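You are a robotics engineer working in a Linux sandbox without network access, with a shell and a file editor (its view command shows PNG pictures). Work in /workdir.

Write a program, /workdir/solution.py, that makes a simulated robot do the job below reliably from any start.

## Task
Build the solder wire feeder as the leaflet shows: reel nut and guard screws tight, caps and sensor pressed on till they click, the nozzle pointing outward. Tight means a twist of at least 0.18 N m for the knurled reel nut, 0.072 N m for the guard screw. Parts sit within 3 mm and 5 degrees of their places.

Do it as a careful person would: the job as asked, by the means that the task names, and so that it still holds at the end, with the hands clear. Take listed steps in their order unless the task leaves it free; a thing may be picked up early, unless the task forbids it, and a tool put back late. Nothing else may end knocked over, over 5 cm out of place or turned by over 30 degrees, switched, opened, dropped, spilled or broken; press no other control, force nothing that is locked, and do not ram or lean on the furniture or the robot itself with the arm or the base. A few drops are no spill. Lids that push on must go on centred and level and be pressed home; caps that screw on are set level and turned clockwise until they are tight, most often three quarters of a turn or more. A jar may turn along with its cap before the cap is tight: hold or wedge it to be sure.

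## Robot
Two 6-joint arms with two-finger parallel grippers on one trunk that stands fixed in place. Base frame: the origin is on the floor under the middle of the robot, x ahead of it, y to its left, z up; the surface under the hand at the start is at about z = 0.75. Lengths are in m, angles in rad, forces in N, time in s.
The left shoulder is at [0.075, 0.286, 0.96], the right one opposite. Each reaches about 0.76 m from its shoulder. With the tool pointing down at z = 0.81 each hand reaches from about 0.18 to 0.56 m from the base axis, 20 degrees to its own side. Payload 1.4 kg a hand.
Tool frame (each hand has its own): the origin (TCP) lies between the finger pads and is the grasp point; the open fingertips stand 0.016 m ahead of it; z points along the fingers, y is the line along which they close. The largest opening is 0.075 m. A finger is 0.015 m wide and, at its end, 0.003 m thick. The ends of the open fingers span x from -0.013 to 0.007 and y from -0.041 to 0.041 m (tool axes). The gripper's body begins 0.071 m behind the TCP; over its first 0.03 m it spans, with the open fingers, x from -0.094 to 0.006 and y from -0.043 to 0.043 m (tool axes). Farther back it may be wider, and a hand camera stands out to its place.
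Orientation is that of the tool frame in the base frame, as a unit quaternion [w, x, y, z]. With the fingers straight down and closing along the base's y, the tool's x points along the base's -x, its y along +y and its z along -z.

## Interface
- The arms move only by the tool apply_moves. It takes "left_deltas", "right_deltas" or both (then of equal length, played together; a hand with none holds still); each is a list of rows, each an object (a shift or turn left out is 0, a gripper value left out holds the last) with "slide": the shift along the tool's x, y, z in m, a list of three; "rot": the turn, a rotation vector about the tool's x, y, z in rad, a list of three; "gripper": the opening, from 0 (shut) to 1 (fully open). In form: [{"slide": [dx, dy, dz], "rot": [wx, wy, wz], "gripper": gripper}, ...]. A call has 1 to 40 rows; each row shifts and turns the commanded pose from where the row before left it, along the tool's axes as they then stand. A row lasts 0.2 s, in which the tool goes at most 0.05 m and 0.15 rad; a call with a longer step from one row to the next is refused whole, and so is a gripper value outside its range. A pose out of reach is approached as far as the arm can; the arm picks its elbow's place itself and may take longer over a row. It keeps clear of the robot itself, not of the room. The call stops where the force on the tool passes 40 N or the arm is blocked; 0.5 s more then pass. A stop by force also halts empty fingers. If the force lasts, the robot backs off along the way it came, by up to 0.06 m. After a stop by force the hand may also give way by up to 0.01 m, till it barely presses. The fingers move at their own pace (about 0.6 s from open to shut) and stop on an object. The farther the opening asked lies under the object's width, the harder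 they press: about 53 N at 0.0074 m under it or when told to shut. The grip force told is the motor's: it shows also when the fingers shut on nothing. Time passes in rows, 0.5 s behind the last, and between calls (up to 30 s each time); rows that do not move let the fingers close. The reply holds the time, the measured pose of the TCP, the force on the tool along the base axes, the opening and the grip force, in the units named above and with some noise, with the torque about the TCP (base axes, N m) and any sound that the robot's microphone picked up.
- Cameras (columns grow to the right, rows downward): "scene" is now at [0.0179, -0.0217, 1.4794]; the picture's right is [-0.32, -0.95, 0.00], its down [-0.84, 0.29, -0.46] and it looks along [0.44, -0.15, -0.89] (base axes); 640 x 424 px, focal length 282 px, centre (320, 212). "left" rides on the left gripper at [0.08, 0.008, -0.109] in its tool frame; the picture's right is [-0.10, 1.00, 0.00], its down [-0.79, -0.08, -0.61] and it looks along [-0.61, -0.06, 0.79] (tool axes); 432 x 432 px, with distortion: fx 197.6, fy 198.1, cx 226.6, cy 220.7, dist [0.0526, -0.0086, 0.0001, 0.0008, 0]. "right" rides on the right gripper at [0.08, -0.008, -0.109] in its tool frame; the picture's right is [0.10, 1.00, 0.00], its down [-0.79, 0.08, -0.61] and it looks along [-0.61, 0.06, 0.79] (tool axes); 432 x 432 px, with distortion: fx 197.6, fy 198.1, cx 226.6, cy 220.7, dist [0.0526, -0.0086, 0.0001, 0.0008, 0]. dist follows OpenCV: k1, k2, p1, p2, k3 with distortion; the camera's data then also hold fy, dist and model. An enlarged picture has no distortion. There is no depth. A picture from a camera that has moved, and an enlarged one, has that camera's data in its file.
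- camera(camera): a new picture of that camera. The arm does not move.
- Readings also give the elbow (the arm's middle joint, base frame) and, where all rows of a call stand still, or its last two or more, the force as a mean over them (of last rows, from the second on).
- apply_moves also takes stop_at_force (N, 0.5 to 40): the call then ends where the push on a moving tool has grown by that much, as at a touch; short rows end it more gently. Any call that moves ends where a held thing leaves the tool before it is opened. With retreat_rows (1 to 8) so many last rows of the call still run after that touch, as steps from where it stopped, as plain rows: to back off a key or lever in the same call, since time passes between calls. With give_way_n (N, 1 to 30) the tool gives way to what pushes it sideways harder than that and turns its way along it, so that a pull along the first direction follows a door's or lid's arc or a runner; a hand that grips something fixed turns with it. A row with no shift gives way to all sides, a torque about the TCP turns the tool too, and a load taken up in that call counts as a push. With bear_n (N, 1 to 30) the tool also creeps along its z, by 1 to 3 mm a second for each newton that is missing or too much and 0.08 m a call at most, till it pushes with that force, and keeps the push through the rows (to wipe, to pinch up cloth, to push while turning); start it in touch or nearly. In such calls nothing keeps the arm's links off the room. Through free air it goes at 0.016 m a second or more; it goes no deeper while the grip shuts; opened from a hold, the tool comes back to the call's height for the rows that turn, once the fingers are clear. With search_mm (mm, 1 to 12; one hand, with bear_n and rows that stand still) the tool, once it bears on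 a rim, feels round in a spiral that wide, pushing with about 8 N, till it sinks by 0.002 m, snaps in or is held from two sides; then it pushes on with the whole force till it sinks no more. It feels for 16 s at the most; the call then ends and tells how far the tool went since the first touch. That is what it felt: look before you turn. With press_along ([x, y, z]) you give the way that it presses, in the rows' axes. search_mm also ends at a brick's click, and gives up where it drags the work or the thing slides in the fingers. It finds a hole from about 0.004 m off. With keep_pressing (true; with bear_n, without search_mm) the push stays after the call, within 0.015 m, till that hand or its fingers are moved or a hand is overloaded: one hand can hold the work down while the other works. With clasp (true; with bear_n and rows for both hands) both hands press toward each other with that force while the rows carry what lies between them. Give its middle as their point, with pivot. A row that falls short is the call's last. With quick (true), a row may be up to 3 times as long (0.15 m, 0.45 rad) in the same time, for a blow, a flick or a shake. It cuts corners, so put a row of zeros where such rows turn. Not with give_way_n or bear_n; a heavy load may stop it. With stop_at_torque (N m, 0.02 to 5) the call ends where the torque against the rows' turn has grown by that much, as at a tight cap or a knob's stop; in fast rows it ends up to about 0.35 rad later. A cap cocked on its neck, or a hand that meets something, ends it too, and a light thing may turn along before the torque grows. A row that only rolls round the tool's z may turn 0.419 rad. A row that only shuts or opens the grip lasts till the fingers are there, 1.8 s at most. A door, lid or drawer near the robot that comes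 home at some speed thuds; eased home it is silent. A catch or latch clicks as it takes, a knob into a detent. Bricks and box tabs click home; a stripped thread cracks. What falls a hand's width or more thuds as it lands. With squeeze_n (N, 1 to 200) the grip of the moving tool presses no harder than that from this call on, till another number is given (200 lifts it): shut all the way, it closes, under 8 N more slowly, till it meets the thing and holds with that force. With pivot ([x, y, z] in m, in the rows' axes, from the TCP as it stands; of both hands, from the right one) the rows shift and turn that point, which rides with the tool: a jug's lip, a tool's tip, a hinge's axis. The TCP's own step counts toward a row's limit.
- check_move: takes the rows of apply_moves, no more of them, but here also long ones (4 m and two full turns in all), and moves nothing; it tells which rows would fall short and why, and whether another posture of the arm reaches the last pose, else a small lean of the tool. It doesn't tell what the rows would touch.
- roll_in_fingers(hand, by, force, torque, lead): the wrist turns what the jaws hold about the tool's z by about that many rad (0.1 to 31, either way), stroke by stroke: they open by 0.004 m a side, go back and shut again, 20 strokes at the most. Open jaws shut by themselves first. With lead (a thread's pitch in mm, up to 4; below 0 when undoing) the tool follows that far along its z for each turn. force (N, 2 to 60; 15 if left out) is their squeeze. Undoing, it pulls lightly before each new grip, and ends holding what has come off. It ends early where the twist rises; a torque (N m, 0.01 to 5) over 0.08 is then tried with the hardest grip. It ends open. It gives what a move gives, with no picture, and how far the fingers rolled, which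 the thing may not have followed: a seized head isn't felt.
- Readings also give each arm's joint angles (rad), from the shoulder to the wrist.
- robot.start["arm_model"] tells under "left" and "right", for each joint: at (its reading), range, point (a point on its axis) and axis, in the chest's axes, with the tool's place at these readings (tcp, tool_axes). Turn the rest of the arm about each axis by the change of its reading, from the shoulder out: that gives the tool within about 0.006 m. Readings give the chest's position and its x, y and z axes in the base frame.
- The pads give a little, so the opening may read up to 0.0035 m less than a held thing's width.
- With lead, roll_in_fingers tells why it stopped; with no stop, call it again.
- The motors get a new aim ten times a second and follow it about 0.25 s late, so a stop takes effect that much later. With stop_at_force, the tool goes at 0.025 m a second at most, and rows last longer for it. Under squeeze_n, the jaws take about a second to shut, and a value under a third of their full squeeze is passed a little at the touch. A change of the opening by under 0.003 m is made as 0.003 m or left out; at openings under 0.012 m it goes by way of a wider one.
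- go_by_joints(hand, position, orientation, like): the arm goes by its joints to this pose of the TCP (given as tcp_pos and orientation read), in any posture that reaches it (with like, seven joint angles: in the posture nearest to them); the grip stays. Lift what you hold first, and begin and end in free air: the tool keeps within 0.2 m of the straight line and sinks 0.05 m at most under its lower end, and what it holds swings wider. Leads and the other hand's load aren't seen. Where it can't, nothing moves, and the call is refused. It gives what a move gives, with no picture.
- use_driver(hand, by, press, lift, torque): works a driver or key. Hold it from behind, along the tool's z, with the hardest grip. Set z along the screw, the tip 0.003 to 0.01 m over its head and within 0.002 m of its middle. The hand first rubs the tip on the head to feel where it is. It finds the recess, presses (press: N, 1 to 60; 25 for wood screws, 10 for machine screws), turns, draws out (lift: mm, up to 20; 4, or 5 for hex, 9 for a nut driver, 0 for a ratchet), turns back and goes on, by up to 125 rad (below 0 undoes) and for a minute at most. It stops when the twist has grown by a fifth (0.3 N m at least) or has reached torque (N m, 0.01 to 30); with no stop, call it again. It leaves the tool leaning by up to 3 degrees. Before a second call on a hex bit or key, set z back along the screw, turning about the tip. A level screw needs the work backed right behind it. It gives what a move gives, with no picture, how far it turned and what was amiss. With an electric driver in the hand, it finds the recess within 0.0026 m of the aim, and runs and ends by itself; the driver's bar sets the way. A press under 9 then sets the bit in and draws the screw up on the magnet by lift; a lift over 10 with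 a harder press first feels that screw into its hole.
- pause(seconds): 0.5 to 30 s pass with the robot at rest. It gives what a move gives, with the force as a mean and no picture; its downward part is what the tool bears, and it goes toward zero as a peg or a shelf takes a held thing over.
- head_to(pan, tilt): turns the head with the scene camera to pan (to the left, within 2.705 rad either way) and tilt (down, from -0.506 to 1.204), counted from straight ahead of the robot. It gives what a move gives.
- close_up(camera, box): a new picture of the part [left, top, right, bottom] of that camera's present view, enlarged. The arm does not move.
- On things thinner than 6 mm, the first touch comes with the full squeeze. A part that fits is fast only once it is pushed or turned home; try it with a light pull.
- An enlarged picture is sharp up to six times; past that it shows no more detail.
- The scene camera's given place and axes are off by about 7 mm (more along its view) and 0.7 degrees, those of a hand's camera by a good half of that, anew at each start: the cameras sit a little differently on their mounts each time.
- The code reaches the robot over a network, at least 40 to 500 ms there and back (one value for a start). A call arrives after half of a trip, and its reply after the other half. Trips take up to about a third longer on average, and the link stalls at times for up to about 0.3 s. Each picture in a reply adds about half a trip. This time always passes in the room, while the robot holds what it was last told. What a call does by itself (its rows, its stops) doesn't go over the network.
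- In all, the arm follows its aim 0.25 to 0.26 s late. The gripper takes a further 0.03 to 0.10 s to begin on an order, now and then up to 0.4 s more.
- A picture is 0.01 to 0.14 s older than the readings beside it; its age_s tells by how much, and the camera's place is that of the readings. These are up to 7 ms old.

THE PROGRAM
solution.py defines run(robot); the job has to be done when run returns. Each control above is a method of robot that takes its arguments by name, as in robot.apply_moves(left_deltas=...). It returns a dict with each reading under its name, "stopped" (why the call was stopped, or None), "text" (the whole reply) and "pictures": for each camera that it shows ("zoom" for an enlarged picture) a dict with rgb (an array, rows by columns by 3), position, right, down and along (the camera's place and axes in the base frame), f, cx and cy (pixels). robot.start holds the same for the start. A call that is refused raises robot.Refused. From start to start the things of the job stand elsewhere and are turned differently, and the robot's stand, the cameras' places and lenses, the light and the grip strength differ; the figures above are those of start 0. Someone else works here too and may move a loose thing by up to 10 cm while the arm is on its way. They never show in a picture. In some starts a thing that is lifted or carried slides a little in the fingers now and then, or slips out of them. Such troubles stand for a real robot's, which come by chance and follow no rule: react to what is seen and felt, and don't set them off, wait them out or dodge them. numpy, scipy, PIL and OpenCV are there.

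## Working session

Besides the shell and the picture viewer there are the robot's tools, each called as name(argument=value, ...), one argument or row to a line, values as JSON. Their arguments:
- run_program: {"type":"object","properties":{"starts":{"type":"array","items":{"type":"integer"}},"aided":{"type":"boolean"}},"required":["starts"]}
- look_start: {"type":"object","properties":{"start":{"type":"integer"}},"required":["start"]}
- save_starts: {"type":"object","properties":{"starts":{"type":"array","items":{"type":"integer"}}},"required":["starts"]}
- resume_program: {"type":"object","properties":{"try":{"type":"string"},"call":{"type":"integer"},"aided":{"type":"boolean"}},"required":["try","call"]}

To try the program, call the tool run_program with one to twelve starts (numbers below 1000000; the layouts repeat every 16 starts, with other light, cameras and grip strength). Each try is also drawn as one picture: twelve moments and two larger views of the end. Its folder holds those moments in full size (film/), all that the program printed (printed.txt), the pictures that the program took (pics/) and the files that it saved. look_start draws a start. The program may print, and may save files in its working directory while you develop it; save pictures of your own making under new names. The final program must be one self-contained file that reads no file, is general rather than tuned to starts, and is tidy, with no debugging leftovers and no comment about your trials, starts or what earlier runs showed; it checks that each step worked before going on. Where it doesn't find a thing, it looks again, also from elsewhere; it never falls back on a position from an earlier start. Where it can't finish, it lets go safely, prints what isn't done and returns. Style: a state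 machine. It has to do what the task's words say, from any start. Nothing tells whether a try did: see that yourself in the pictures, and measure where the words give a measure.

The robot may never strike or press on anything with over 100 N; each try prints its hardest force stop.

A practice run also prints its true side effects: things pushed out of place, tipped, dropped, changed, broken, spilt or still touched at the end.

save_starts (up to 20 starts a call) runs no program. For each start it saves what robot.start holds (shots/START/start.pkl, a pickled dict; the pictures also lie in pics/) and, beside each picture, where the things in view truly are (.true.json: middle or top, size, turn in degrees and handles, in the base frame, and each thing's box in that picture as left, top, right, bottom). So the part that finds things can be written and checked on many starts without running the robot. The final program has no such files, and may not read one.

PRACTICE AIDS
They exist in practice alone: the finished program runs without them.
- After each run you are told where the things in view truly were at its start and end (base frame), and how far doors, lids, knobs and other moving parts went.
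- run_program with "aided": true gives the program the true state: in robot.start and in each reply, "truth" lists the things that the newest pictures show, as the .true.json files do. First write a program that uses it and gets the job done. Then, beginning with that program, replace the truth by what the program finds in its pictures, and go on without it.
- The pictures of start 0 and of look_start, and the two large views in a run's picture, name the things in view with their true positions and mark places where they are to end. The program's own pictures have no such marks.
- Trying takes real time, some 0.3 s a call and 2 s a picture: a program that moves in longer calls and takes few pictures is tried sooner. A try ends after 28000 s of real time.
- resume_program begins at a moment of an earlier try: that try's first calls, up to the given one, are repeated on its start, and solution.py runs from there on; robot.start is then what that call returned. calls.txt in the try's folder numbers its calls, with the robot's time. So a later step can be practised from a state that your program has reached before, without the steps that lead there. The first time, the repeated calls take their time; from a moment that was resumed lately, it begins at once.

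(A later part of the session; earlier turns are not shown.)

```bash
cd /workdir && cat src/e_find.py src/f_arm.py
```

```text
# ---------------------------------------------------------------- finding things

def sweep(view, shape, frame, yaws, span, others=()):
    """The places near a pose where a shape matches at each of some turns about its origin, best first."""
    found = [slide_match(view, shape, turned(frame, rz(yaw), frame[:3, 3]), others, span) for yaw in yaws]
    return [frame for frame, _ in sorted(found, key=lambda match: -match[1])]


def best_fit(view, shape, guesses, leeway, span, others=(), reach=10):
    fits = []
    for guess in guesses:
        start, _ = slide_match(view, shape, guess, others, span)
        rough = Fit([view], shape, start, leeway, others, reach=reach)
        fits.append(Fit([view], shape, rough.pose, leeway, others, expected=start, reach=4))
    return max(fits, key=lambda fit: fit.quality)


SURVEY_LEEWAY = (0.02, 0.02, 0.012, 0.012, 0.012, 0.1)


def find_chassis(coarse, fine, level, shape, others, before=None):
    """The chassis anywhere on the bench; if it was seen before, it is still about the same way round."""
    middle = coarse.on_level(coarse.size / 2, level)
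    plates = sweep(coarse, DECK_PLATE, shift(*middle), radians(np.arange(0, 180, 3)), 0.65)[:2]
    guesses = [plate @ rz(yaw) for plate in plates for yaw in (0, pi)]
    if before is not None:
        guesses = [before] + [guess for guess in guesses if gap(guess, before)[1] < pi / 2]
    return best_fit(fine, shape, guesses, SURVEY_LEEWAY, 0.01, others)


def find_tool_stand(coarse, fine, level):
    yellow = blobs((coarse.tints[..., 1] > 0.9) & (coarse.tints[..., 0] > -0.4), 100)
    if not yellow:
        return None
    driver = coarse.on_level(yellow[0].mean(0), level + 0.17) - 0.17 * UP
    guesses = sweep(coarse, TOOL_STAND, shift(*driver), radians(np.arange(0, 360, 5)), 0.04)[:2]
    return best_fit(fine, TOOL_STAND, guesses, SURVEY_LEEWAY, 0.01)


def bench_outline(view, level):
    """The corners of the convex part of the bench top that this view shows."""
    patches = blobs(grown(grown(view.green, -3), 3), 0.03 * view.green.size)
    return view.on_level(cv2.convexHull(np.vstack(patches))[:, 0], level)


def colour_of(view, inside):
    """The tints of the pixels inside that aren't bench, against those of the bench around them."""
    own, around = inside & ~view.green, view.green & ~inside
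    if own.sum() < 6 or around.sum() < 6:
        return None
    return np.median(view.tints[own], axis=0) - np.median(view.tints[around], axis=0)


def likeness(view, kind, fit, others):
    """How well a part lying on the bench in the fitted pose explains the picture, from 0 to 1."""
    part, mm = [(kind.shape, fit.pose)], view.scale(fit.pose[:3, 3]) * MM
    inside, known = view.mask(part, -0.4 * mm), view.mask(others, 1.5 * mm)
    ring = view.mask(part, 3.5 * mm) & ~view.mask(part, 1.5 * mm) & ~known
    if (inside & ~known).sum() > 0.25 * inside.sum():
        inside &= ~known
    colour = colour_of(view, inside)
    if colour is None or not ring.any():
        return 0.0
    filled = min(1.0, (~view.green[inside]).mean() / 0.65)
    shown = min(1.0, fit.length / (view.outline(kind.shape, fit.pose)[3].sum() + 1) / 0.5)
    return fit.quality * filled * shown * view.green[ring].mean() / (1 + (kind.mismatch(colour) / 3) ** 4)


def fit_lying(view, kind, frame, span, others, height_doubt=0.003, yaws=None):
    """A part near that pose on the bench, at whatever turn: its likeness and pose."""
    middle, level = apply(frame, kind.shape.middle), apply(frame, kind.shape.cloud)[:, 2].min()
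    half = (kind.shape.radius + span + 0.008) * view.scale(middle)
    view = view.cut(view.pixel(middle) - half, view.pixel(middle) + half)
    matches = [slide_match(view, kind.shape, turned(frame, rz(yaw), middle), others, span)
               for yaw in (kind.yaws(frame) if yaws is None else yaws)]
    likeliest = [match for match, _ in sorted(matches, key=lambda one: -one[1])[:3]]
    leeway = (0.01, 0.01, height_doubt, 0.008, 0.008, 1e-4 if kind.folds == ROUND and upright(frame) else 0.2)
    reach, fits = np.clip(1.5 * MM * view.scale(middle), 3, 10), []
    for guess in [standing(view, kind.shape, match, level) for match in likeliest] + [likeliest[0], matches[0][0]]:
        start, _ = slide_match(view, kind.shape, guess, others, 0.002)
        expected = standing(view, kind.shape, start, level)
        rough = Fit([view], kind.shape, start, leeway, others, expected, reach=reach)
        fits.append(Fit([view], kind.shape, rough.pose, leeway, others, expected, reach=4))
    fit = max(fits, key=lambda one: one.merit)
    return likeness(view, kind, fit, others), fit.pose


def fit_held(view, kind, expected, tool, others):
    """A part between the fingers: near where it is expected, or wherever it has slid or swung to."""
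    def refined(start, slide, swing):
        leeway = (slide, 0.0005, slide, 0.008, swing, 0.05 if kind.folds == 6 else 0.008)
        rough = Fit([view], kind.shape, start, leeway, others, axes=tool[:3, :3], reach=14)
        return Fit([view], kind.shape, rough.pose, leeway, others, start, tool[:3, :3], reach=4)

    pads = apply(tool, (0, 0, 0.01))
    swung = [turned(expected, pose(rot(angle * tool[:3, 1])), pads) for angle in radians(np.arange(-40, 41, 8))]
    matches = sorted((slide_match(view, kind.shape, frame, others, 0.008) for frame in swung), key=lambda one: -one[1])
    slid = max((refined(frame, 0.004, 0.1) for frame, _ in matches[:3]), key=lambda fit: fit.quality)
    plain = max((refined(frame, 0.002, 0.02) for frame in (expected, slide_match(view, kind.shape, expected, others, 0.005)[0])),
                key=lambda fit: fit.quality)
    fit = slid if slid.quality > plain.quality + 0.07 else plain
    fit.pose = expected @ kind.nearest_turn(inv(expected) @ fit.pose, np.eye(4))
    return fit


def fit_on_axis(view, shape, frame, rises, others):
    """A part that may sit at any of these heights over a pose."""
    starts = [shift(z=rise) @ frame for rise in rises]
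    starts.sort(key=lambda start: -slide_match(view, shape, start, others, 0.0015)[1])
    leeway, fits = (0.0007, 0.0007, 0.004, 0.02, 0.02, 0.03), []
    for start in starts[:3]:
        rough = Fit([view], shape, start, leeway, others, reach=12)
        fits.append(Fit([view], shape, rough.pose, leeway, others, start, reach=4))
    return max(fits, key=lambda fit: fit.quality)


def standing(view, shape, frame, level):
    """That pose, slid along the line of sight till the shape stands on that level."""
    ray = apply(frame, shape.middle) - view.eye
    return shift(*ray * (level - apply(frame, shape.cloud)[:, 2].min()) / min(ray[2], -0.01)) @ frame


def within_reach(point):
    return min(norm(point[:2] - shoulder(side)[:2]) for side in (1, -1)) < 0.72 and abs(point[1]) < 0.68


def find_parts(view, kinds, bench, others):
    """The parts of these kinds on the bench outline, as (likeness, kind, pose), and the mask of what is left."""
    level, found, others, tried = bench[0, 2], [], list(others), set()
    mm = view.scale(view.on_level(view.size / 2, level)) * MM
    for _ in range(2):
        left = view.cover([bench], -1.5 * mm) & ~view.green & ~view.mask(others, 2 * mm)
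        for patch in blobs(left, 12 * mm ** 2):
            if patch.tobytes() in tried or np.ptp(patch, axis=0).max() > 150 * mm or not within_reach(
                    view.on_level(patch.mean(0), level)):
                continue
            tried.add(patch.tobytes())
            best = max(readings_of(view, kinds, patch, level, others), key=lambda one: one[0], default=(0,))
            if best[0] > 0.4:
                found.append(best)
                others.append((best[1].shape, best[2], 0.0))
    return sorted(found, key=lambda one: -one[0]), left & ~view.mask(others, 2 * mm)


def readings_of(view, kinds, patch, level, others):
    """What a patch in the picture may be."""
    low, high = patch.min(0), patch.max(0)
    near = view.cut(low - 25, high + 25)
    inside = cv2.fillPoly(np.zeros(near.green.shape, np.uint8), [np.int32(patch + near.centre - view.centre)], 1)
    colour = colour_of(near, inside > 0)
    for kind in kinds:
        if colour is None or kind.mismatch(colour) > 4:
            continue
        for rank, rest in enumerate(kind.rests):
            height = apply(rest, kind.shape.middle)[2]
            frame = shift(*view.on_level((low + high) / 2, level + height) - apply(rest, kind.shape.middle)) @ rest
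            size = cv2.contourArea(cv2.convexHull(np.float32(view.pixel(apply(frame, kind.shape.cloud)))))
            if 0.2 < inside.sum() / size < 2.5:
                span = abs(norm(high - low) / 2 / view.scale(frame[:3, 3]) - kind.shape.radius) + 0.005
                score, place = fit_lying(view, kind, frame, span, others)
                yield score - 0.08 * (rank > 0), kind, place
                if score > 0.7:
                    break


# ---------------------------------------------------------------- the arms

SIDES = {"right": 1, "left": -1}
LIMITS = np.array([(-1.2, 2.2), (-1.535, 2.059), (0.42, 3.054), (-1.535, 1.535), (0.035, 3.106), (-2.059, 2.059)])
PARKED = np.array([-1.0, 0.0, 1.65, 1.45, pi / 2, -0.5])
UPPER_ARM, FOREARM, WRIST_DROP, WRIST = 0.264, (0.245, 0, 0.06), 0.074, (-0.044, 0, -0.1663)
DOWN = ry(pi)
FULLY_OPEN = 0.075
ROW_SLIDE, ROW_TURN, MOST_ROWS = 0.049, 0.148, 40


def shoulder(side):
    return np.array([0.06, -side * 0.3, 0.96])


def links(side, joints):
    """The poses of the forearm, of the wrist's first link and of the tool."""
    q = np.moveaxis(joints, -1, 0)
    forearm = shift(*shoulder(side)) @ rz(side * q[0]) @ shift(0.02) @ ry(q[1]) @ shift(z=UPPER_ARM) @ ry(q[2] - pi / 2)
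    wrist = forearm @ shift(*FOREARM) @ ry(q[3] - pi / 2)
    tool = wrist @ shift(z=-WRIST_DROP) @ rx(side * (pi / 2 - q[4])) @ rz(-side * q[5]) @ shift(*WRIST) @ DOWN
    return forearm, wrist, tool


def forward(side, joints):
    return links(side, joints)[2]


def inverse(side, tools):
    """Joint angles for tool poses; a pose out of reach gives angles beyond the limits."""
    wrist = apply(tools, WRIST) - shoulder(side)
    swing, fore = heading(wrist), norm(FOREARM)
    m = rz(-swing) @ tools @ DOWN
    pitch = np.arctan2(m[..., 0, 2], m[..., 2, 2])
    out = norm(wrist[..., :2], axis=-1) - 0.02 + WRIST_DROP * sin(pitch)
    up = wrist[..., 2] + WRIST_DROP * cos(pitch)
    span = np.hypot(out, up).clip(0.02, UPPER_ARM + fore - 1e-6)
    lift = np.arctan2(out, up) - np.arccos((UPPER_ARM ** 2 + span ** 2 - fore ** 2) / (2 * UPPER_ARM * span))
    elbow = (np.arccos((span ** 2 - UPPER_ARM ** 2 - fore ** 2) / (2 * UPPER_ARM * fore))
             + np.arctan2(FOREARM[2], FOREARM[0]))
    return np.stack([side * swing, lift, elbow, pitch - lift - elbow + pi,
                     pi / 2 + side * np.arcsin(m[..., 1, 2].clip(-1, 1)),
                     -side * np.arctan2(m[..., 1, 0], m[..., 1, 1])], -1)


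def slack(joints):
    """How far each joint is from its nearer limit."""
    return np.minimum(joints - LIMITS[:, 0], LIMITS[:, 1] - joints)


def pointing(azimuth, tilt):
    """The tool with its jaws closing level and its fingers tilted from straight down toward that azimuth."""
    return rz(azimuth) @ ry(-tilt) @ DOWN


def small_pose(values):
    return pose(rot(values[3:]), values[:3])


def camera_pose(picture):
    axes = np.array([picture["right"], picture["down"], picture["along"]]).T
    return pose(Rotation.from_matrix(axes).as_matrix(), picture["position"])


class Stuck(Exception):
    """The job can't go on."""


class Link:
    """The robot and the latest of each of its readings."""

    def __init__(self, robot):
        self.robot, self.reply, self.clicks = robot, robot.start, 0

    def __call__(self, control, **arguments):
        try:
            reply = getattr(self.robot, control)(**arguments)
        except self.robot.Refused as refusal:
            raise Stuck(f"the robot refused {control}: {refusal}") from None
        self.reply = {**self.reply, **reply}
        self.clicks += any(line.startswith("heard") and ("snap" in line or "click" in line)
                           for line in reply["text"].splitlines())
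        return reply


class Arm:
    """One arm. Poses are those of the real tool: the readings, corrected by offsets of the joints and the tool."""

    def __init__(self, link, name, calibration):
        self.link, self.name, self.side, self.calibration = link, name, SIDES[name], calibration
        self.lens = {key: value for key, value in link.reply["pictures"][name].items() if key != "rgb"}
        self.mount = self.given_mount = inv(self.read) @ camera_pose(self.lens)
        self.aim, self.holding, self.held = self.read, None, None

    def reading(self, what):
        return np.array(self.link.reply[f"{self.name}_{what}"])

    @property
    def offsets(self):
        return self.calibration.state[self.calibration.share(self.name)]

    @property
    def read(self):
        return pose(Rotation.from_quat(np.roll(self.reading("orientation"), -1)).as_matrix(), self.reading("tcp_pos"))

    @property
    def joints(self):
        return inverse(self.side, self.read)

    @property
    def width(self):
        return float(self.reading("gripper_width"))

    @property
    def tool(self):
        return self.tool_at(self.joints)

    def tool_at(self, joints, offsets=None):
        offsets = self.offsets if offsets is None else offsets
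        return forward(self.side, joints + offsets[:6]) @ small_pose(offsets[6:])

    def solve(self, tools):
        return inverse(self.side, tools @ inv(small_pose(self.offsets[6:]))) - self.offsets[:6]

    def nearest(self, tools):
        return self.solve(tools).clip(LIMITS[:, 0] + 0.01, LIMITS[:, 1] - 0.01)

    def jaws(self, margin=0.5 * MM):
        return jaws_shape(round(self.width / MM)), self.tool, margin

    def in_hand(self):
        """The jaws and what they hold, as things that hide others."""
        return [self.jaws(1.5 * MM)] + ([(self.holding.shape, self.tool @ self.held, MM)] if self.holding else [])

    def line(self, start, end):
        """The joint angles along the straight way between two poses."""
        return self.nearest(np.array([blend(start, end, share) for share in np.linspace(0, 1, 12)]))

    def rows(self, legs, pace=1.0):
        """Rows along legs of joint angles, eased at the ends of each; the aim moves on with them."""
        rows = []
        for leg in legs:
            poses = forward(self.side, leg)
            effort = np.cumsum([0] + [max(np.divide(gap(a, b), (ROW_SLIDE, ROW_TURN))) + 1e-9
                                      for a, b in zip(poses, poses[1:])])
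            speed = np.ones(int(effort[-1] / (0.96 * pace) + 2.25))
            speed[[0, -1]] = 0.45, 0.3
            marks = np.cumsum(speed) / speed.sum() * effort[-1]
            for goal in forward(self.side, np.array([np.interp(marks, effort, q) for q in leg.T]).T):
                count, start = int(max(np.divide(gap(self.aim, goal), (ROW_SLIDE, ROW_TURN)))) + 1, self.aim
                for k in range(count):
                    step = inv(self.aim) @ blend(start, goal, (k + 1) / count)
                    rows.append({"slide": step[:3, 3].tolist(), "rot": rotvec(step).tolist()})
                    self.aim = self.aim @ step
        return rows

    def play(self, rows, trust=0.3, **options):
        """Send rows; true if they all ran. The aim is then drawn toward the readings by the share trust."""
        for first in range(0, len(rows), MOST_ROWS):
            reply = self.link("apply_moves", **{self.name + "_deltas": rows[first:first + MOST_ROWS]}, **options)
            short = "out of reach" in reply["text"]
            if reply["stopped"]:
                break
        self.aim = blend(self.aim, self.read, 1.0 if reply["stopped"] or short else trust)
        return not (reply["stopped"] or short)

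    def travel(self, legs, opening=None, pace=1.0):
        rows = self.rows(legs, pace)
        if opening is not None:
            rows[0]["gripper"] = min(opening / FULLY_OPEN, 1.0)
        return self.play(rows)

    def glide(self, goal, pace=0.6, trust=0.3, **options):
        start = self.tool_at(inverse(self.side, self.aim))
        return self.play(self.rows([self.line(start, goal)], pace), trust, **options)

    def settle(self, goal, across, upward, tries=3):
        """Go to a pose in free air and correct what the soft joints leave; true if it got near."""
        for _ in range(tries):
            if not self.glide(goal):
                return False
            miss = self.tool[:3, 3] - goal[:3, 3]
            if norm(miss[:2]) < across and abs(miss[2]) < upward:
                return True
            self.aim = blend(self.aim, self.read, 0.45)
        return norm(miss[:2]) < across + 1.5 * MM and abs(miss[2]) < upward + 1.5 * MM

    def press(self, force, rows=5, **options):
        """Bear straight down with that force."""
        below = inv(self.read) @ forward(self.side, self.solve(shift(z=-0.005) @ self.tool))
        return self.play([{}] * rows, 1.0, bear_n=force, press_along=unit(below[:3, 3]).tolist(), **options)

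    def touch_down(self):
        """Go down till the hand rests lightly on something; the height of the fingertips there."""
        self.press(4, 10)
        return apply(self.tool, fingers(self.width))[:, 2].min()

    def grip(self, opening, **options):
        self.play([{"gripper": float(np.clip(opening / FULLY_OPEN, 0, 1))}], 0.0, **options)
        return self.width

    def look(self, points, border=0.0):
        """An enlarged picture of these points and a border round them."""
        seen = apply(inv(self.tool @ self.mount), points)
        flat = seen[:, :2] / seen[:, 2:].clip(0.02)
        pixels = flat * (1 + self.lens["dist"][0] * (flat ** 2).sum(1, keepdims=True).clip(0, 2)) * self.lens["f"]
        pixels = (pixels + (self.lens["cx"], self.lens["cy"])).clip(0, 432)
        half = int(np.clip(np.ptp(pixels, axis=0).max() / 2 + border * self.lens["f"] / seen[:, 2].mean(), 36, 200))
        u, v = np.clip((pixels.min(0) + pixels.max(0)) / 2, half, 432 - half).astype(int).tolist()
        picture = self.link("close_up", camera=self.name, box=[u - half, v - half, u + half, v + half])["pictures"]["zoom"]
        read = camera_pose(picture) @ inv(self.given_mount)
        self.link.reply[self.name + "_tcp_pos"] = read[:3, 3]
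        self.link.reply[self.name + "_orientation"] = np.roll(Rotation.from_matrix(read[:3, :3]).as_quat(), 1)
        return View(picture, self.tool @ self.mount)

    def find_camera(self):
        """Work out how the camera sits from how it sees the open fingers."""
        views = [self.look(apply(self.tool, [(0, side * self.width / 2, -0.005)]), 0.03) for side in (1, -1)]
        jaws, tool, _ = self.jaws()
        start = blend(*(slide_match(view, jaws, tool, (), 0.008)[0] for view in views), 0.5)
        for reach in (14, 5):
            fit = Fit(views, jaws, start, (0.004,) * 3 + (0.006,) * 3, expected=tool, reach=reach)
            start = fit.pose
        if fit.quality > 0.4:
            self.mount = inv(fit.pose) @ tool @ self.mount
        return fit.quality > 0.4


class Calibration:
    """A Kalman filter over both arms' offsets, the bench's level and the place of the chassis."""

    ARM_DOUBT = np.r_[radians([1.2, 0.7, 0.7, 2, 2, 2]), [0.003] * 3, [0.008] * 3]
    PLAY = np.r_[[0.0006] * 3, [0.0035] * 3]

    def __init__(self):
        self.state = np.r_[np.zeros(24), 0.75, 0, 0, 0]
        self.doubt = np.diag(np.r_[self.ARM_DOUBT, self.ARM_DOUBT, 0.003, 0, 0, 0] ** 2)

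    @staticmethod
    def share(name):
        return slice(0, 12) if name == "right" else slice(12, 24)

    @property
    def level(self):
        return self.state[24]

    def chassis(self, state=None):
        level, x, y, yaw = (self.state if state is None else state)[24:]
        return shift(x, y, level) @ rz(yaw)

    def place_chassis(self, frame, distance, angle):
        self.state[25:] = *frame[:2, 3], heading(frame[:, 0])
        self.loosen(distance, angle)

    def loosen(self, distance, angle):
        self.doubt[25:, 25:] += np.diag(np.square([distance, distance, angle]))

    def learn(self, arm, fit):
        """Take in a fit of the chassis to a picture from where the arm stands."""
        joints, seen, share = arm.joints, inv(arm.tool) @ fit.pose, self.share(arm.name)

        def miss(state):
            one, two = arm.tool_at(joints, state[share]) @ seen, self.chassis(state)
            return np.r_[apply(one, CHASSIS.middle) - apply(two, CHASSIS.middle), rotvec(one @ inv(two))]

        now = miss(self.state)
        slope = np.array([miss(self.state + step) - now for step in 1e-5 * np.eye(len(self.state))]).T / 1e-5
        play = slope[:, share][:, 6:] * self.PLAY
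        noise = play @ play.T + 4 * fit.doubt
        moved = now @ np.linalg.solve(slope @ self.doubt @ slope.T + noise, now) > 25
        self.loosen(*((0.03, 0.2) if moved else (0.0002, 0.001)))
        gain = self.doubt @ slope.T @ inv(slope @ self.doubt @ slope.T + noise)
        self.state -= gain @ now
        self.doubt -= gain @ slope @ self.doubt
        self.doubt = (self.doubt + self.doubt.T) / 2
```

```bash
cd /workdir && cat src/g_room.py src/h_plan.py
```

```text
# ---------------------------------------------------------------- keeping clear

def finger_points():
    """Points on the two faces of the finger on the +y side, with the jaws shut."""
    points = []
    for z in (16, 13, 9, 4, -1, -6, -11, -17, -23, -29, -35, -41, -48, -56):
        back = np.interp(z, (-56, -40, -11, 4, 16), (-64, -51, -28, -16.5, -3.3))
        thick = np.interp(z, (-56, -40, -11, 16), (38, 20, 8, 3))
        points += [(x, y, z) for x in np.linspace(back, 7.4, int((7.4 - back) / 6.5) + 2) for y in (0, thick)]
    return np.array(points) * MM


def box_points(low, high):
    """Points on the faces of a box."""
    grid = np.stack(np.meshgrid(*(np.linspace(a, b, int((b - a) / 17) + 2) for a, b in zip(low, high))), -1)
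    points = grid.reshape(-1, 3)
    return points[((points == low) | (points == high)).any(1)] * MM


FINGER = finger_points()
BODY = np.vstack([box_points((-90, -40, -105), (4, 40, -71)), box_points((-90, -40, -52), (-60, 40, -52)),
                  box_points((-72, -28, -240), (-16, 28, -120)), box_points((76, -20, -135), (102, 20, -109)),
                  box_points((10, -10, -135), (70, 10, -135))])
UNDERSIDE = np.vstack([circle(100, 0, sides=8), circle(70, -35, sides=6), (0, 0, -50)]) * MM
LINE_OF_SIGHT = np.linspace((10, 0, -12), (70, 0, -110), 14) * MM
TRUNK = Shape([block(390, 800, 0, 140, (-40, 0)), block(240, 500, 0, 700, (-120, 0))] +
              [cylinder(100, 0, 260, (60, y), sides=12) for y in (300, -300)], spacing=200)
TRUNK_POSE = shift(z=0.75)
WRIST_BALLS = np.array([(-44, 0, -200, 90), (-44, 0, -130, 102), (-75, 30, -80, 30), (-75, -30, -80, 30),
                        (-25, 0, -35, 51), (89, 0, -122, 25)]) * MM


def fingers(opening):
    return np.vstack([(FINGER + (0, opening / 2, 0)) * (1, side, 1) for side in (1, -1)])


def limb_points(arm, joints):
    """Points on the undersides of the wrist and of the front of the forearm."""
    forearm, wrist, _ = links(arm.side, joints)
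    middles = np.concatenate([apply(forearm, np.outer((0.4, 0.6, 0.8, 1), FOREARM)),
                              apply(wrist, np.outer((0.5, 1), -WRIST_DROP * UP))], -2)
    return (middles[..., None, :] + UNDERSIDE).reshape(len(joints), 6 * len(UNDERSIDE), 3)


def slabs_of(things):
    """Each solid of each thing as its outline from above and the height of its top."""
    solids = [apply(frame, solid) for shape, frame, *_ in things for solid in shape.corners]
    return [(cv2.convexHull(np.float32(solid[:, :2]))[:, 0], solid[:, 2].max()) for solid in solids]


def slabs_of_clutter(view, mask, level):
    """Unknown patches in a picture, taken for heaps with steep sides."""
    mm = view.scale(view.on_level(view.size / 2, level)) * MM
    mask = grown(grown(mask, -3 * mm), 3 * mm)
    inside = cv2.distanceTransform(np.uint8(mask), cv2.DIST_L2, 3) / mm
    depths = 0, 5, 10, 20, 35, 55, 80, 110, 140
    return [(view.on_level(line[::3], level)[:, :2], level + 2.2 * upper * MM)
            for depth, upper in zip(depths, depths[1:]) for line in blobs(inside > depth, 20)]


class Relief:
    """How high things stand, on grids that widen them by 1, 3, 6, 12 and 24 mm."""

    CORNER, EXTENT = np.array([-0.1, -0.85]), np.array([1.1, 1.6])
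    CELLS = {1: MM, 3: MM, 6: 2 * MM, 12: 4 * MM, 24: 8 * MM}

    def __init__(self, level, slabs):
        self.level, self.layers = level, {}
        for margin, cell in self.CELLS.items():
            heights = np.full(np.int32(self.EXTENT / cell), level + (margin > 6) * 4 * MM, np.float32)
            for outline, top in sorted(slabs, key=lambda slab: slab[1]):
                cv2.fillPoly(heights, [np.int32((outline - self.CORNER) / cell)[:, ::-1]], float(top + margin * MM / 2))
            self.layers[margin] = cv2.dilate(heights, disc(round(margin * MM / cell)))

    def height(self, points, margin):
        layer = self.layers[margin]
        i, j = (((points[..., k] - self.CORNER[k]) / self.CELLS[margin]).astype(np.int32).clip(0, layer.shape[k] - 1)
                for k in (0, 1))
        return layer[i, j]

    def hit(self, points, margin):
        """For each cloud of points, whether one of them is within that margin of something."""
        return (self.height(points, margin) > points[..., 2]).any(-1)

    def grounded(self, shape, frame):
        """That pose, stood exactly on the bench if it is about there."""
        height = apply(frame, shape.cloud)[:, 2].min() - self.level
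        return shift(z=-height) @ frame if height < 0.012 else frame

    def crowding(self, tools, opening):
        """What it costs to have the gripper at each pose: nothing in the open, endless in a collision."""
        cost = np.zeros(len(tools))
        for points, tolls in ((BODY, {6: np.inf, 12: 2.0, 24: 0.3}), (fingers(opening), {1: np.inf, 3: 1.0, 6: 0.3}),
                              (LINE_OF_SIGHT, {1: 1.0})):
            for chosen in np.array_split(np.flatnonzero(cost < np.inf), len(tools) // 1000 + 1):
                cloud = apply(np.float32(tools[chosen]), points)
                for margin, toll in tolls.items():
                    cost[chosen] += np.where(self.hit(cloud, margin), toll, 0)
        return cost

    def cost(self, arm, tools, opening, rise):
        """What it costs that arm to come down to each pose from that much above it."""
        flat = tools.reshape(-1, 4, 4)
        cost = np.maximum(strain(arm, flat), strain(arm, shift(z=rise) @ flat))
        reached = cost < np.inf
        cost[reached] += self.crowding(flat[reached], opening)
        clear = cost < np.inf
        limbs = limb_points(arm, arm.solve(flat[clear]))
        cost[clear] += np.where(self.hit(limbs, 6), np.inf, self.hit(limbs, 12))
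        return cost.reshape(tools.shape[:-2])

    def route(self, arm, goal, opening):
        """Legs of joint angles to the goal's: up, across and down, no higher than needed."""
        start, best = arm.joints, (np.inf, None)
        load = apply(arm.held, arm.holding.shape.point[::5]) if arm.holding else np.zeros((0, 3))
        ends, hand = arm.tool_at(np.array([start, goal])), np.vstack([fingers(opening), load])
        for height in self.level + np.array([0, 0.06, 0.085, 0.11, 0.135, 0.16, 0.2, 0.25, 0.3]):
            up, down = (arm.line(end, shift(z=max(height - end[2, 3], 0)) @ end) for end in ends)
            up[0], down[0] = start, goal
            legs, hits = [up, np.linspace(up[-1], down[-1], 40), down[::-1]], 0
            for leg, margins in zip(legs, ((1, 6, 6), (12, 24, 24), (1, 6, 6))):
                tools = arm.tool_at(leg)
                for points, margin in zip((apply(tools, hand), apply(tools, BODY), limb_points(arm, leg)), margins):
                    hits += self.hit(points, margin).sum() + 20 * self.hit(points, 1).sum()
            best = min(best, (hits, [leg for leg in legs if np.ptp(leg, axis=0).max() > 0.015] or legs[1:2]),
                       key=lambda one: one[0])
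            if not hits:
                break
        return best[1]


def room_from_trunk(arm, tools):
    """How far the wrist and the hand are from the plate under the arms and from the arm's own foot."""
    balls = apply(tools, WRIST_BALLS[:, :3])
    over_plate = norm((np.stack([balls[..., 0], abs(balls[..., 1]), balls[..., 2]], -1) - (0.165, 0.42, 0.87)).clip(0), axis=-1)
    beside_foot = norm(balls[..., :2] - shoulder(arm.side)[:2], axis=-1) - 0.051
    return (np.minimum(over_plate, beside_foot) - WRIST_BALLS[:, 3]).min(-1)


def strain(arm, tools):
    """What it costs an arm to hold each pose: more near its limits and on the far side, endless beyond them."""
    room, clear = slack(arm.solve(tools)), room_from_trunk(arm, tools)
    cost = np.exp(-room.clip(0) / (0.1, 0.1, 0.2, 0.06, 0.3, 0.15)).sum(-1) + np.exp(-clear.clip(0) / 0.01)
    return np.where((room.min(-1) > 0.03) & (clear > 0.002), cost + 4 * (arm.side * tools[..., 1, 3]).clip(0), np.inf)
# ---------------------------------------------------------------- planning the moves of a part

TILTS = radians([-30, -20, -10, 0, 10, 20, 28, 35, 40, 44])
FINGER_GAP = 4.5 * MM
PICK_RISE = 0.035
STAGING_COST = 2.5
PINCH = np.array([2, 0, 13]) * MM


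def pinch(centre, azimuth, tilt, tips):
    """The tool pose that has the ends of its pads about a point and its lowest fingertip at that height."""
    tool = shift(*centre) @ pointing(azimuth, tilt) @ shift(-np.clip(1.5 + 6.5 * tilt, -3, 6.3) * MM, 0, -15 * MM)
    return shift(z=tips - apply(tool, FINGER)[:, 2].min()) @ tool


class Grips:
    """The ways to hold a kind of part in one rest: tool poses in the part's frame, the widths held and their costs."""

    def __init__(self, kind, up):
        self.kind, self.up, self.rest = kind, up, kind.resting(up)
        tools, widths, tolls = [], [], []
        for rank, line, width, place in kind.closings(up):
            centre = apply(self.rest, place)
            tips = max(centre[2] - 5 * MM, 0.8 * MM)
            for side, tilt in product((pi / 2, -pi / 2), TILTS):
                tool = inv(self.rest) @ pinch(centre, heading(self.rest[:3, :3] @ line) + side, tilt, tips)
                if not kind.shape.juts_into(apply(tool, fingers(width + 2 * MM))):
                    tools.append(tool)
                    widths.append(width)
                    tolls.append((0, 0.2, 1)[min(rank, 2)])
        self.poses, self.widths, self.tolls = np.array(tools).reshape(-1, 4, 4), np.array(widths), np.array(tolls)

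    def set_down(self, up):
        """Which grips can stand the part in that rest, and the part's poses as they let go, leaning if need be."""
        rest, chosen, leaning = self.kind.resting(up), [], []
        for index, tool in enumerate(rest @ self.poses):
            tilt = np.arctan2(-tool[2, 0], -tool[2, 2])
            lean = tilt - np.clip(tilt, TILTS[0], TILTS[-1])
            frame = pose(rot(lean * tool[:3, 1])) @ rest
            if abs(tool[2, 1]) < 0.05 and abs(lean) < 0.6 * self.kind.steadiness(up, tool[:3, 1]) + 1e-3:
                chosen.append(index)
                leaning.append(shift(z=-apply(frame, self.kind.shape.cloud)[:, 2].min()) @ frame)
        return np.array(chosen, int), np.array(leaning).reshape(-1, 4, 4)


class Move:
    """One carry: the arm, its grip, and where the part goes; rest is how it will lie if that is on the bench.

    askew is a pose from which the fingers take the part at a slant, so that it shifts as they close."""

    def __init__(self, cost, arm=None, grip=None, width=0.0, goal=None, rest=None, askew=None):
        self.cost, self.arm, self.grip, self.width = cost, arm, grip, width
        self.goal, self.rest, self.askew = goal, rest, askew

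    @property
    def opening(self):
        return self.width + 2 * FINGER_GAP

    @property
    def approach(self):
        return self.grip if self.askew is None else self.askew


def aversion(barred, arm, tools):
    """What it costs to try these poses after the barred ones, given as (arm, tool pose), have failed."""
    cost = np.zeros(len(tools))
    for other, tool in barred:
        alike = (norm(tools[:, :3, 3] - tool[:3, 3], axis=1) < 0.02) & (norm(tools - tool, axis=(1, 2)) < 0.4)
        cost += 1.5 * alike * (other is arm)
    return cost


class Planner:
    """Finds the next carry that brings a part to one of its goals, by way of spots on the bench where needed."""

    def __init__(self, arms, relief, kind, goals, rise, spots):
        self.arms, self.relief, self.kind, self.goals, self.rise, self.spots = arms, relief, kind, goals, rise, spots

    def costs(self, arm, frames, grips, rise, chosen=slice(None)):
        """Per frame of the part and per grip."""
        tools, widths = frames @ grips.poses[chosen], grips.widths[chosen]
        cost = np.full(tools.shape[:2], np.inf)
        for width in np.unique(widths):
            same = widths == width
            cost[:, same] = self.relief.cost(arm, tools[:, same], width + 2 * FINGER_GAP, rise)
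        return cost + grips.tolls[chosen] / 2 + 0.25 * np.arccos(-tools[..., 2, 2].clip(-1, 1))

    def mounting(self, arm, grips):
        """Per grip, the best move that ends at a goal."""
        if not len(self.goals):
            return [Move(np.inf)] * len(grips.poses)
        cost = self.costs(arm, self.goals[:, None], grips, self.rise)
        tilts = np.arccos(-(self.goals[0] @ grips.poses)[:, 2, 2].clip(-1, 1))
        cost += self.kind.tilt_cost * tilts ** 2
        return [Move(column.min(), arm, grip, width, self.goals[column.argmin()])
                for column, grip, width in zip(cost.T, grips.poses, grips.widths)]

    def places(self, up):
        same_all_round = self.kind.folds == ROUND and abs(up[2]) > 0.9
        yaws = rz(radians(np.arange(0, 1 if same_all_round else 60 if self.kind.folds == 6 else 360, 20)))
        return np.array([shift(*spot) @ yaw for spot in self.spots for yaw in yaws])

    def plan(self, frame, barred=()):
        """The first move of the cheapest way from that pose."""
        ups = self.kind.rests_from(frame[2, :3])
        grips = [Grips(self.kind, up) for up in ups]
        onward = {(arm, 0): self.mounting(arm, grips[0]) for arm in self.arms}
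        here = {arm: self.costs(arm, frame[None, None], grips[0], PICK_RISE)[0]
                + aversion(barred, arm, frame @ grips[0].poses) for arm in self.arms}

        def best():
            cost, move = min(((cost + move.cost, move) for arm in self.arms
                              for cost, move in zip(here[arm], onward[arm, 0])),
                             key=lambda one: one[0], default=(np.inf, Move(np.inf)))
            return Move(cost, move.arm, move.grip, move.width, move.goal, move.rest)

        if best().cost > STAGING_COST + 1 and len(self.spots):
            onward.update({(arm, k): self.mounting(arm, grips[k]) for arm in self.arms for k in range(1, len(ups))})
            self.add_staging(grips, onward)
        return best()

    def add_staging(self, grips, onward):
        """Improve the moves onward from each grip by those that set the part down and take it anew."""
        places = [self.places(one.up) for one in grips]
        take = {(arm, k): self.costs(arm, (places[k] @ one.rest)[:, None], one, PICK_RISE)
                for arm in self.arms for k, one in enumerate(grips)}
        puts = []
        for (k, one), (j, other) in product(enumerate(grips), repeat=2):
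            chosen, leaning = one.set_down(other.up)
            if len(chosen) and (j == k or other.up[2] > one.up[2] + 0.1):
                lean = np.arccos((leaning[:, 2, :3] @ other.up).clip(-1, 1))
                for arm in self.arms:
                    cost = take[arm, k] if j == k else self.costs(arm, places[j][:, None] @ leaning, one, PICK_RISE, chosen)
                    puts.append((arm, k, j, chosen, leaning, cost + STAGING_COST + 2 * lean))
        for _ in range(3):
            worth = [np.min([(take[arm, k] + [move.cost for move in onward[arm, k]]).min(1, initial=np.inf)
                             for arm in self.arms], axis=0) for k in range(len(grips))]
            for arm, k, j, chosen, leaning, cost in puts:
                for index, frame, column in zip(chosen, leaning, cost.T + worth[j]):
                    if column.min() < onward[arm, k][index].cost:
                        place = places[j][column.argmin()]
                        onward[arm, k][index] = Move(column.min(), arm, grips[k].poses[index], grips[k].widths[index],
                                                     place @ frame, place @ grips[j].rest)

    def snatch(self, frame, barred=()):
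        """The best grip, askew and leaning if need be, that merely gets the part out of an awkward place.

        For this the relief has to include the part itself."""
        grips, moves = Grips(self.kind, self.kind.rests_from(frame[2, :3])[0]), [Move(np.inf)]
        for yaw, lean, spare in product(radians([0, 8, -8, 20, -20, 33, -33, 45, -45]), radians([0, 10, -10, 22, -22]),
                                        np.array([-3, 2, 9]) * MM):
            for width in np.unique(grips.widths[grips.widths + spare + 2 * FINGER_GAP < FULLY_OPEN]):
                chosen, opening = grips.widths == width, width + spare + 2 * FINGER_GAP
                level = frame @ grips.poses[chosen]
                level = np.array([turned(tool, rz(yaw), apply(tool, PINCH)) for tool in level])
                tools = np.array([turned(tool, pose(rot(lean * np.cross(tool[:3, 1], UP))), apply(tool, PINCH))
                                  for tool in level])
                sunk = (self.relief.level + 0.8 * MM - apply(tools, fingers(opening))[..., 2].min(1)).clip(0)
                tools[:, 2, 3] += sunk
                toll = grips.tolls[chosen] + 2 * abs(yaw) + 3 * abs(lean) + 300 * sunk + 0.5 * (spare < 0)
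                toll[apply(tools, fingers(width))[:, [0, len(FINGER)], 2].max(1) > apply(frame, self.kind.shape.cloud)[:, 2].max()] = np.inf
                for arm in self.arms:
                    cost = self.relief.cost(arm, tools, opening, PICK_RISE) + toll + aversion(barred, arm, tools)
                    k = cost.argmin()
                    moves.append(Move(cost[k], arm, inv(frame) @ level[k], width + spare, askew=inv(frame) @ tools[k]))
        return min(moves, key=lambda move: move.cost)

    def mount_as_held(self, move):
        """The best move to a goal with the part as it now sits in the fingers."""
        arm, grip = move.arm, inv(move.arm.held)
        tools = self.goals @ grip
        cost = self.relief.cost(arm, shift(z=2 * MM) @ tools, move.opening, self.rise)
        cost += [gap(tool, arm.tool)[1] for tool in tools]
        return Move(cost.min(), arm, grip, move.width, self.goals[cost.argmin()])

    def put_down(self, move, up):
        """The best move that sets the part on the bench as it now sits in the fingers; it lay with that axis up."""
        arm, shape, moves = move.arm, self.kind.shape, [Move(np.inf)]
        places = np.array([shift(*spot) @ yaw for spot in self.spots for yaw in rz(radians(np.arange(0, 360, 20)))])
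        for tilt, rest in product(TILTS, self.kind.rests_from(up)) if len(places) else ():
            tool = pointing(0, tilt)
            cloud, middle = apply(tool @ arm.held, shape.cloud), apply(tool @ arm.held, shape.middle)
            low = min(cloud[:, 2].min(), apply(tool, FINGER)[:, 2].min() - MM)
            tools = places @ shift(-middle[0], -middle[1], -low) @ tool
            cost = self.relief.cost(arm, tools, move.opening, PICK_RISE) + 4 * norm(tools[:, :3, 3] - arm.tool[:3, 3], axis=1)
            goal = tools[cost.argmin()] @ arm.held
            lying = turned(goal, pose(turn_onto(goal[:3, :3] @ rest, UP)), apply(goal, shape.middle))
            lying = shift(z=self.relief.level - apply(lying, shape.cloud)[:, 2].min()) @ lying
            moves.append(Move(cost.min() + 8 * gap(goal, lying)[1], arm, inv(arm.held), move.width, goal, lying))
        return min(moves, key=lambda one: one.cost)


class Turning:
    """The longest clockwise stroke that an arm can make, at one tilt, about the vertical through a point."""

    def __init__(self, arm, relief, point, width, tilt):
        self.arm, self.point, self.width, self.tool = arm, point, width, pinch(2 * MM * UP, 0, tilt, 0)
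        self.opening, self.done, self.snug = width + 2 * FINGER_GAP, 0.0, False
        step = radians(5)
        azimuths = -step * np.arange(72)
        free = relief.cost(arm, shift(*point + 4.5 * MM * UP) @ rz(azimuths) @ self.tool, self.opening, 0.025) < 2.5
        runs = [np.argmin(np.r_[np.roll(free, -k), False]) for k in range(72)]
        reach = step * (max(runs) - 1)
        self.span = min(reach - 2 * step, radians(200))
        self.first = azimuths[np.argmax(runs)] - (reach - self.span) / 2
        self.worth = self.span - abs(tilt) if self.span > 0.3 else -np.inf

    def at(self, angle, rise=0.0):
        return shift(*self.point + rise * UP) @ rz(self.first - angle) @ self.tool

    def angle(self):
        """How far into the stroke the hand stands."""
        return wrap(self.first - heading((self.arm.tool @ inv(self.tool))[:, 0]) - self.span / 2) + self.span / 2

    def arc(self, angles, rises):
        return self.arm.nearest(np.array([self.at(*place) for place in zip(np.linspace(*angles, 24), np.linspace(*rises, 24))]))


def free_spots(relief, bench, radius, count=12):
    """Places on the bench with room for a part, spread over where the hands work best."""
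    x, y = np.meshgrid(np.arange(0.22, 0.53, 0.01), np.arange(-0.56, 0.5, 0.01))
    spots = np.c_[x.ravel(), y.ravel(), 0 * x.ravel() + relief.level]
    taken = relief.layers[6] > relief.level + MM
    room = cv2.distanceTransform(np.uint8(~taken), cv2.DIST_L2, 5) * relief.CELLS[6]
    room = room[tuple(np.int32((spots[:, :2] - relief.CORNER) / relief.CELLS[6]).T)] - radius
    inland = np.array([cv2.pointPolygonTest(np.float32(bench[:, :2]), spot[:2], True) for spot in spots]) - radius
    worth = room.clip(None, 0.05) + inland.clip(None, 0.06) / 2 - norm((spots[:, :2] - (0.3, 0)) * (0.3, 0.1), axis=1)
    worth[(room < 0.008) | (inland < 0.02)] = -np.inf
    chosen = []
    while len(chosen) < count and worth.max() > -np.inf:
        chosen.append(spots[worth.argmax()])
        worth[norm(spots - chosen[-1], axis=1) < 0.07] = -np.inf
    return chosen
```

```bash
cd /workdir && cat src/i_cell.py
```

```text
# ---------------------------------------------------------------- the bench

HEAD = {"pan": -0.2, "tilt": 0.95}
AREA = (0.12, -0.72), (0.92, 0.58)


class Part:
    """A loose part."""

    def __init__(self, kind, frame):
        self.kind, self.pose = kind, frame

    @property
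    def middle(self):
        return apply(self.pose, self.kind.shape.middle)


class Cell:
    """The robot and what is known of the bench, with the ways to look and to move about."""

    def __init__(self, robot):
        self.link, self.calibration = Link(robot), Calibration()
        self.arms = [Arm(self.link, name, self.calibration) for name in SIDES]
        self.scene_fix, self.stand, self.bench = np.eye(4), None, None
        self.loose, self.fitted, self.clutter = [], {}, []
        self.random = np.random.default_rng(0)

    @property
    def level(self):
        return self.calibration.level

    @property
    def chassis(self):
        return self.calibration.chassis()

    def assembly(self, but=None):
        return CHASSIS.carrying([(step.kind.shape, place) for step, place in self.fitted.items() if step is not but])

    def on_bench(self, but=None):
        stand = [] if self.stand is None else [(TOOL_STAND, self.stand, MM)]
        return stand + [(part.kind.shape, part.pose, MM) for part in self.loose if part is not but]

    def things(self, but=None):
        return [(self.assembly(but), self.chassis, MM)] + self.on_bench(but)

    def relief(self, but=None):
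        return Relief(self.level, slabs_of(self.things(but) + [(TRUNK, TRUNK_POSE)]) + self.clutter)

    def scene_picture(self):
        """The scene camera's picture, four times enlarged, its middle put together from close-ups."""
        whole = self.link("camera", camera="scene")["pictures"]["scene"]
        rgb = np.float32(cv2.resize(whole["rgb"], None, fx=4, fy=4, interpolation=cv2.INTER_CUBIC))
        for top, left in product((70, 176, 282), (80, 240, 400)):
            tile = self.link("close_up", camera="scene", box=[left, top, left + 160, top + 106])["pictures"]["zoom"]
            patch = rgb[4 * top:4 * top + 424, 4 * left:4 * left + 640]
            dim = (patch.max(2) < 190) & (tile["rgb"].max(2) < 190)
            patch[:] = tile["rgb"] * ((patch[dim].sum() + 1) / (tile["rgb"][dim].sum() + 1))
        return dict(whole, rgb=rgb, f=4 * whole["f"], cx=4 * whole["cx"], cy=4 * whole["cy"])

    def from_above(self, picture):
        view = View(picture, self.scene_fix @ camera_pose(picture))
        return [view.from_above(*AREA, self.level, step) for step in (3 * MM, 0.8 * MM)]

    def hiding_places(self, view, left):
        """Points on the bench, each with the odds that a part there is missed in this view."""
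        x, y = np.meshgrid(*(np.arange(low + 0.01, high - 0.01, 0.01) for low, high in zip(*AREA)))
        points = np.array([point for point in np.c_[x.ravel(), y.ravel(), 0 * x.ravel() + self.level] if within_reach(point)])
        small = np.zeros(left.shape, np.uint8)
        cv2.fillPoly(small, [patch for patch in blobs(left, 6) if np.ptp(patch, axis=0).max() < 130], 1)
        column, row = np.int32(view.pixel(points)).T
        odds = np.select([mask[row, column] for mask in (
            ~view.cover([self.bench]), grown(small, 8), view.mask(self.things(), 8))], [0, 4, 1], 0.05)
        odds *= np.exp(-(norm(points - self.chassis[:3, 3], axis=1) / 0.3) ** 2)
        odds *= Relief(self.level, slabs_of(self.things())).height(points, 1) < self.level + MM
        points[:, 2] = self.relief().height(points, 1) + 2 * MM
        keep = (odds > 0) & (points[:, 2] < self.level + 0.03)
        return points[keep], odds[keep]

    def park(self, arm):
        if abs(arm.joints - PARKED).max() > 0.1:
            arm.travel(self.relief().route(arm, PARKED, arm.width))

    def go(self, arm, goal, opening=None):
        """Bring a hand to a pose round what is in the way, the other being parked; true if it got there."""
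        for other in self.arms:
            if other is not arm:
                self.park(other)
        legs = self.relief().route(arm, arm.nearest(goal), max(arm.width, opening or 0))
        return arm.travel(legs, opening, 0.8 if arm.holding else 1.0) and gap(arm.tool, goal)[0] < 0.012

    def vantage(self, arm, points, earlier=()):
        """A pose from which a hand's camera sees most of these points, unlike the earlier ones, and which it sees."""
        count, relief = 4000, self.relief()
        tools = pointing(self.random.uniform(-pi, pi, count), self.random.uniform(-0.3, 0.7, count))
        tools[:, :2, 3] = points[:, :2].mean(0) + self.random.normal(0, 0.11, (count, 2))
        tools[:, 2, 3] = points[:, 2].mean() + self.random.uniform(0.09, 0.18, count)
        cost = strain(arm, tools)
        tools, cost = tools[cost < 1.2], cost[cost < 1.2]
        hand = apply(tools, np.vstack([BODY, fingers(FULLY_OPEN)[::3]]))
        clear = ~relief.hit(hand, 24) & ~relief.hit(limb_points(arm, arm.solve(tools)), 24)
        tools, cost = tools[clear], cost[clear]
        if not len(tools):
            return None, np.zeros(len(points), bool)
        cameras = tools @ arm.mount
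        seen = apply(inv(cameras), points)
        flat, distance = seen[..., :2] / seen[..., 2:].clip(1e-3), norm(seen, axis=-1)
        shown = (abs(flat[..., 0]) < 0.85) & (flat[..., 1] > -0.9) & (flat[..., 1] < 0.1)
        rays = unit(cameras[:, None, :3, 3] - points)
        shown &= ~relief.hit(points[:, None] + rays[:, :, None] * np.geomspace(0.006, 0.14, 14)[:, None], 1)
        worth = 4 * (shown / (1 + (distance / 0.3) ** 2)).mean(1) - 0.5 * cost
        if len(earlier):
            worth += 0.6 * norm(arm.solve(tools)[:, None] - earlier, axis=-1).min(1).clip(0, 2) * shown.mean(1)
        return tools[worth.argmax()], shown[worth.argmax()]

    def sight_chassis(self, arm, around, span):
        """Look at the chassis round these points and learn from it; its pose as seen from here, or None."""
        view, expected, shape = arm.look(around), self.chassis, self.assembly()
        others = arm.in_hand() + self.on_bench()
        leeway, fits = (span / 2,) * 3 + (2.5 * span,) * 3, []
        for start in (expected, slide_match(view, shape, expected, others, span)[0]):
            rough = Fit([view], shape, start, leeway, others, reach=np.clip(500 * span, 5, 16))
            fits.append(Fit([view], shape, rough.pose, leeway, others, expected=start, reach=4))
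        fit = max(fits, key=lambda one: one.quality)
        if fit.quality < 0.62 or fit.length < 250:
            return None
        seen = inv(arm.tool) @ fit.pose
        self.calibration.learn(arm, fit)
        return arm.tool @ seen

    def sight_place(self, arm, step):
        """The chassis as seen round the place of a step, or None."""
        sighted = self.sight_chassis(arm, apply(step.place(self.chassis, 0.02), circle(160, 0, sides=8) * MM), 0.008)
        return self.sight_chassis(arm, apply(self.chassis, CHASSIS.cloud), 0.03) if sighted is None else sighted

    def sight_part(self, arm, part, span):
        """Look at a loose part and bring its pose up to date, in whatever rest it lies; true if it was seen."""
        kind, frame, others = part.kind, part.pose, [arm.jaws()] + self.things(part)
        view = arm.look(apply(frame, kind.shape.cloud), span + 2 * MM)
        score, seen = fit_lying(view, kind, frame, span, others, 0.002)
        foot = part.middle * (1, 1, 0) + UP * apply(frame, kind.shape.cloud)[:, 2].min()
        for rest in kind.rests:
            if score < 0.62 and rest[2, :3] @ frame[2, :3] < 0.98:
                other, place = fit_lying(view, kind, shift(*foot) @ rest, span, others, 0.002)
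                score, seen = max((score, seen), (other - 0.1, place), key=lambda one: one[0])
        if score > 0.4:
            part.pose = kind.nearest_turn(seen, frame)
        return score > 0.4

    def sight_held(self, arm):
        """Look how the held part sits in the fingers."""
        expected = arm.tool @ arm.held
        view = arm.look(apply(expected, arm.holding.shape.cloud), 0.011)
        fit = fit_held(view, arm.holding, expected, arm.tool, [arm.jaws()])
        if fit.quality > 0.45:
            arm.held = inv(arm.tool) @ fit.pose

    def feel_for(self, arm, part, grip):
        """Rest the fingertips on the bench beside a low part and, knowing the level, see exactly where it lies."""
        kind, level = part.kind, arm.touch_down()
        print("touch", level - self.level, arm.reading("ft_force"))
        view = arm.look(apply(part.pose, kind.shape.cloud), 0.008)
        score, seen = fit_lying(view, kind, standing(view, kind.shape, part.pose, level), 0.005,
                                [arm.jaws()] + self.things(part), 0.0003, yaws=[0])
        if score < 0.4:
            return False
        part.pose = seen
        arm.glide(shift(z=2.5 * MM) @ arm.tool)
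        return arm.settle(seen @ grip, 1.0 * MM, 0.6 * MM)
```

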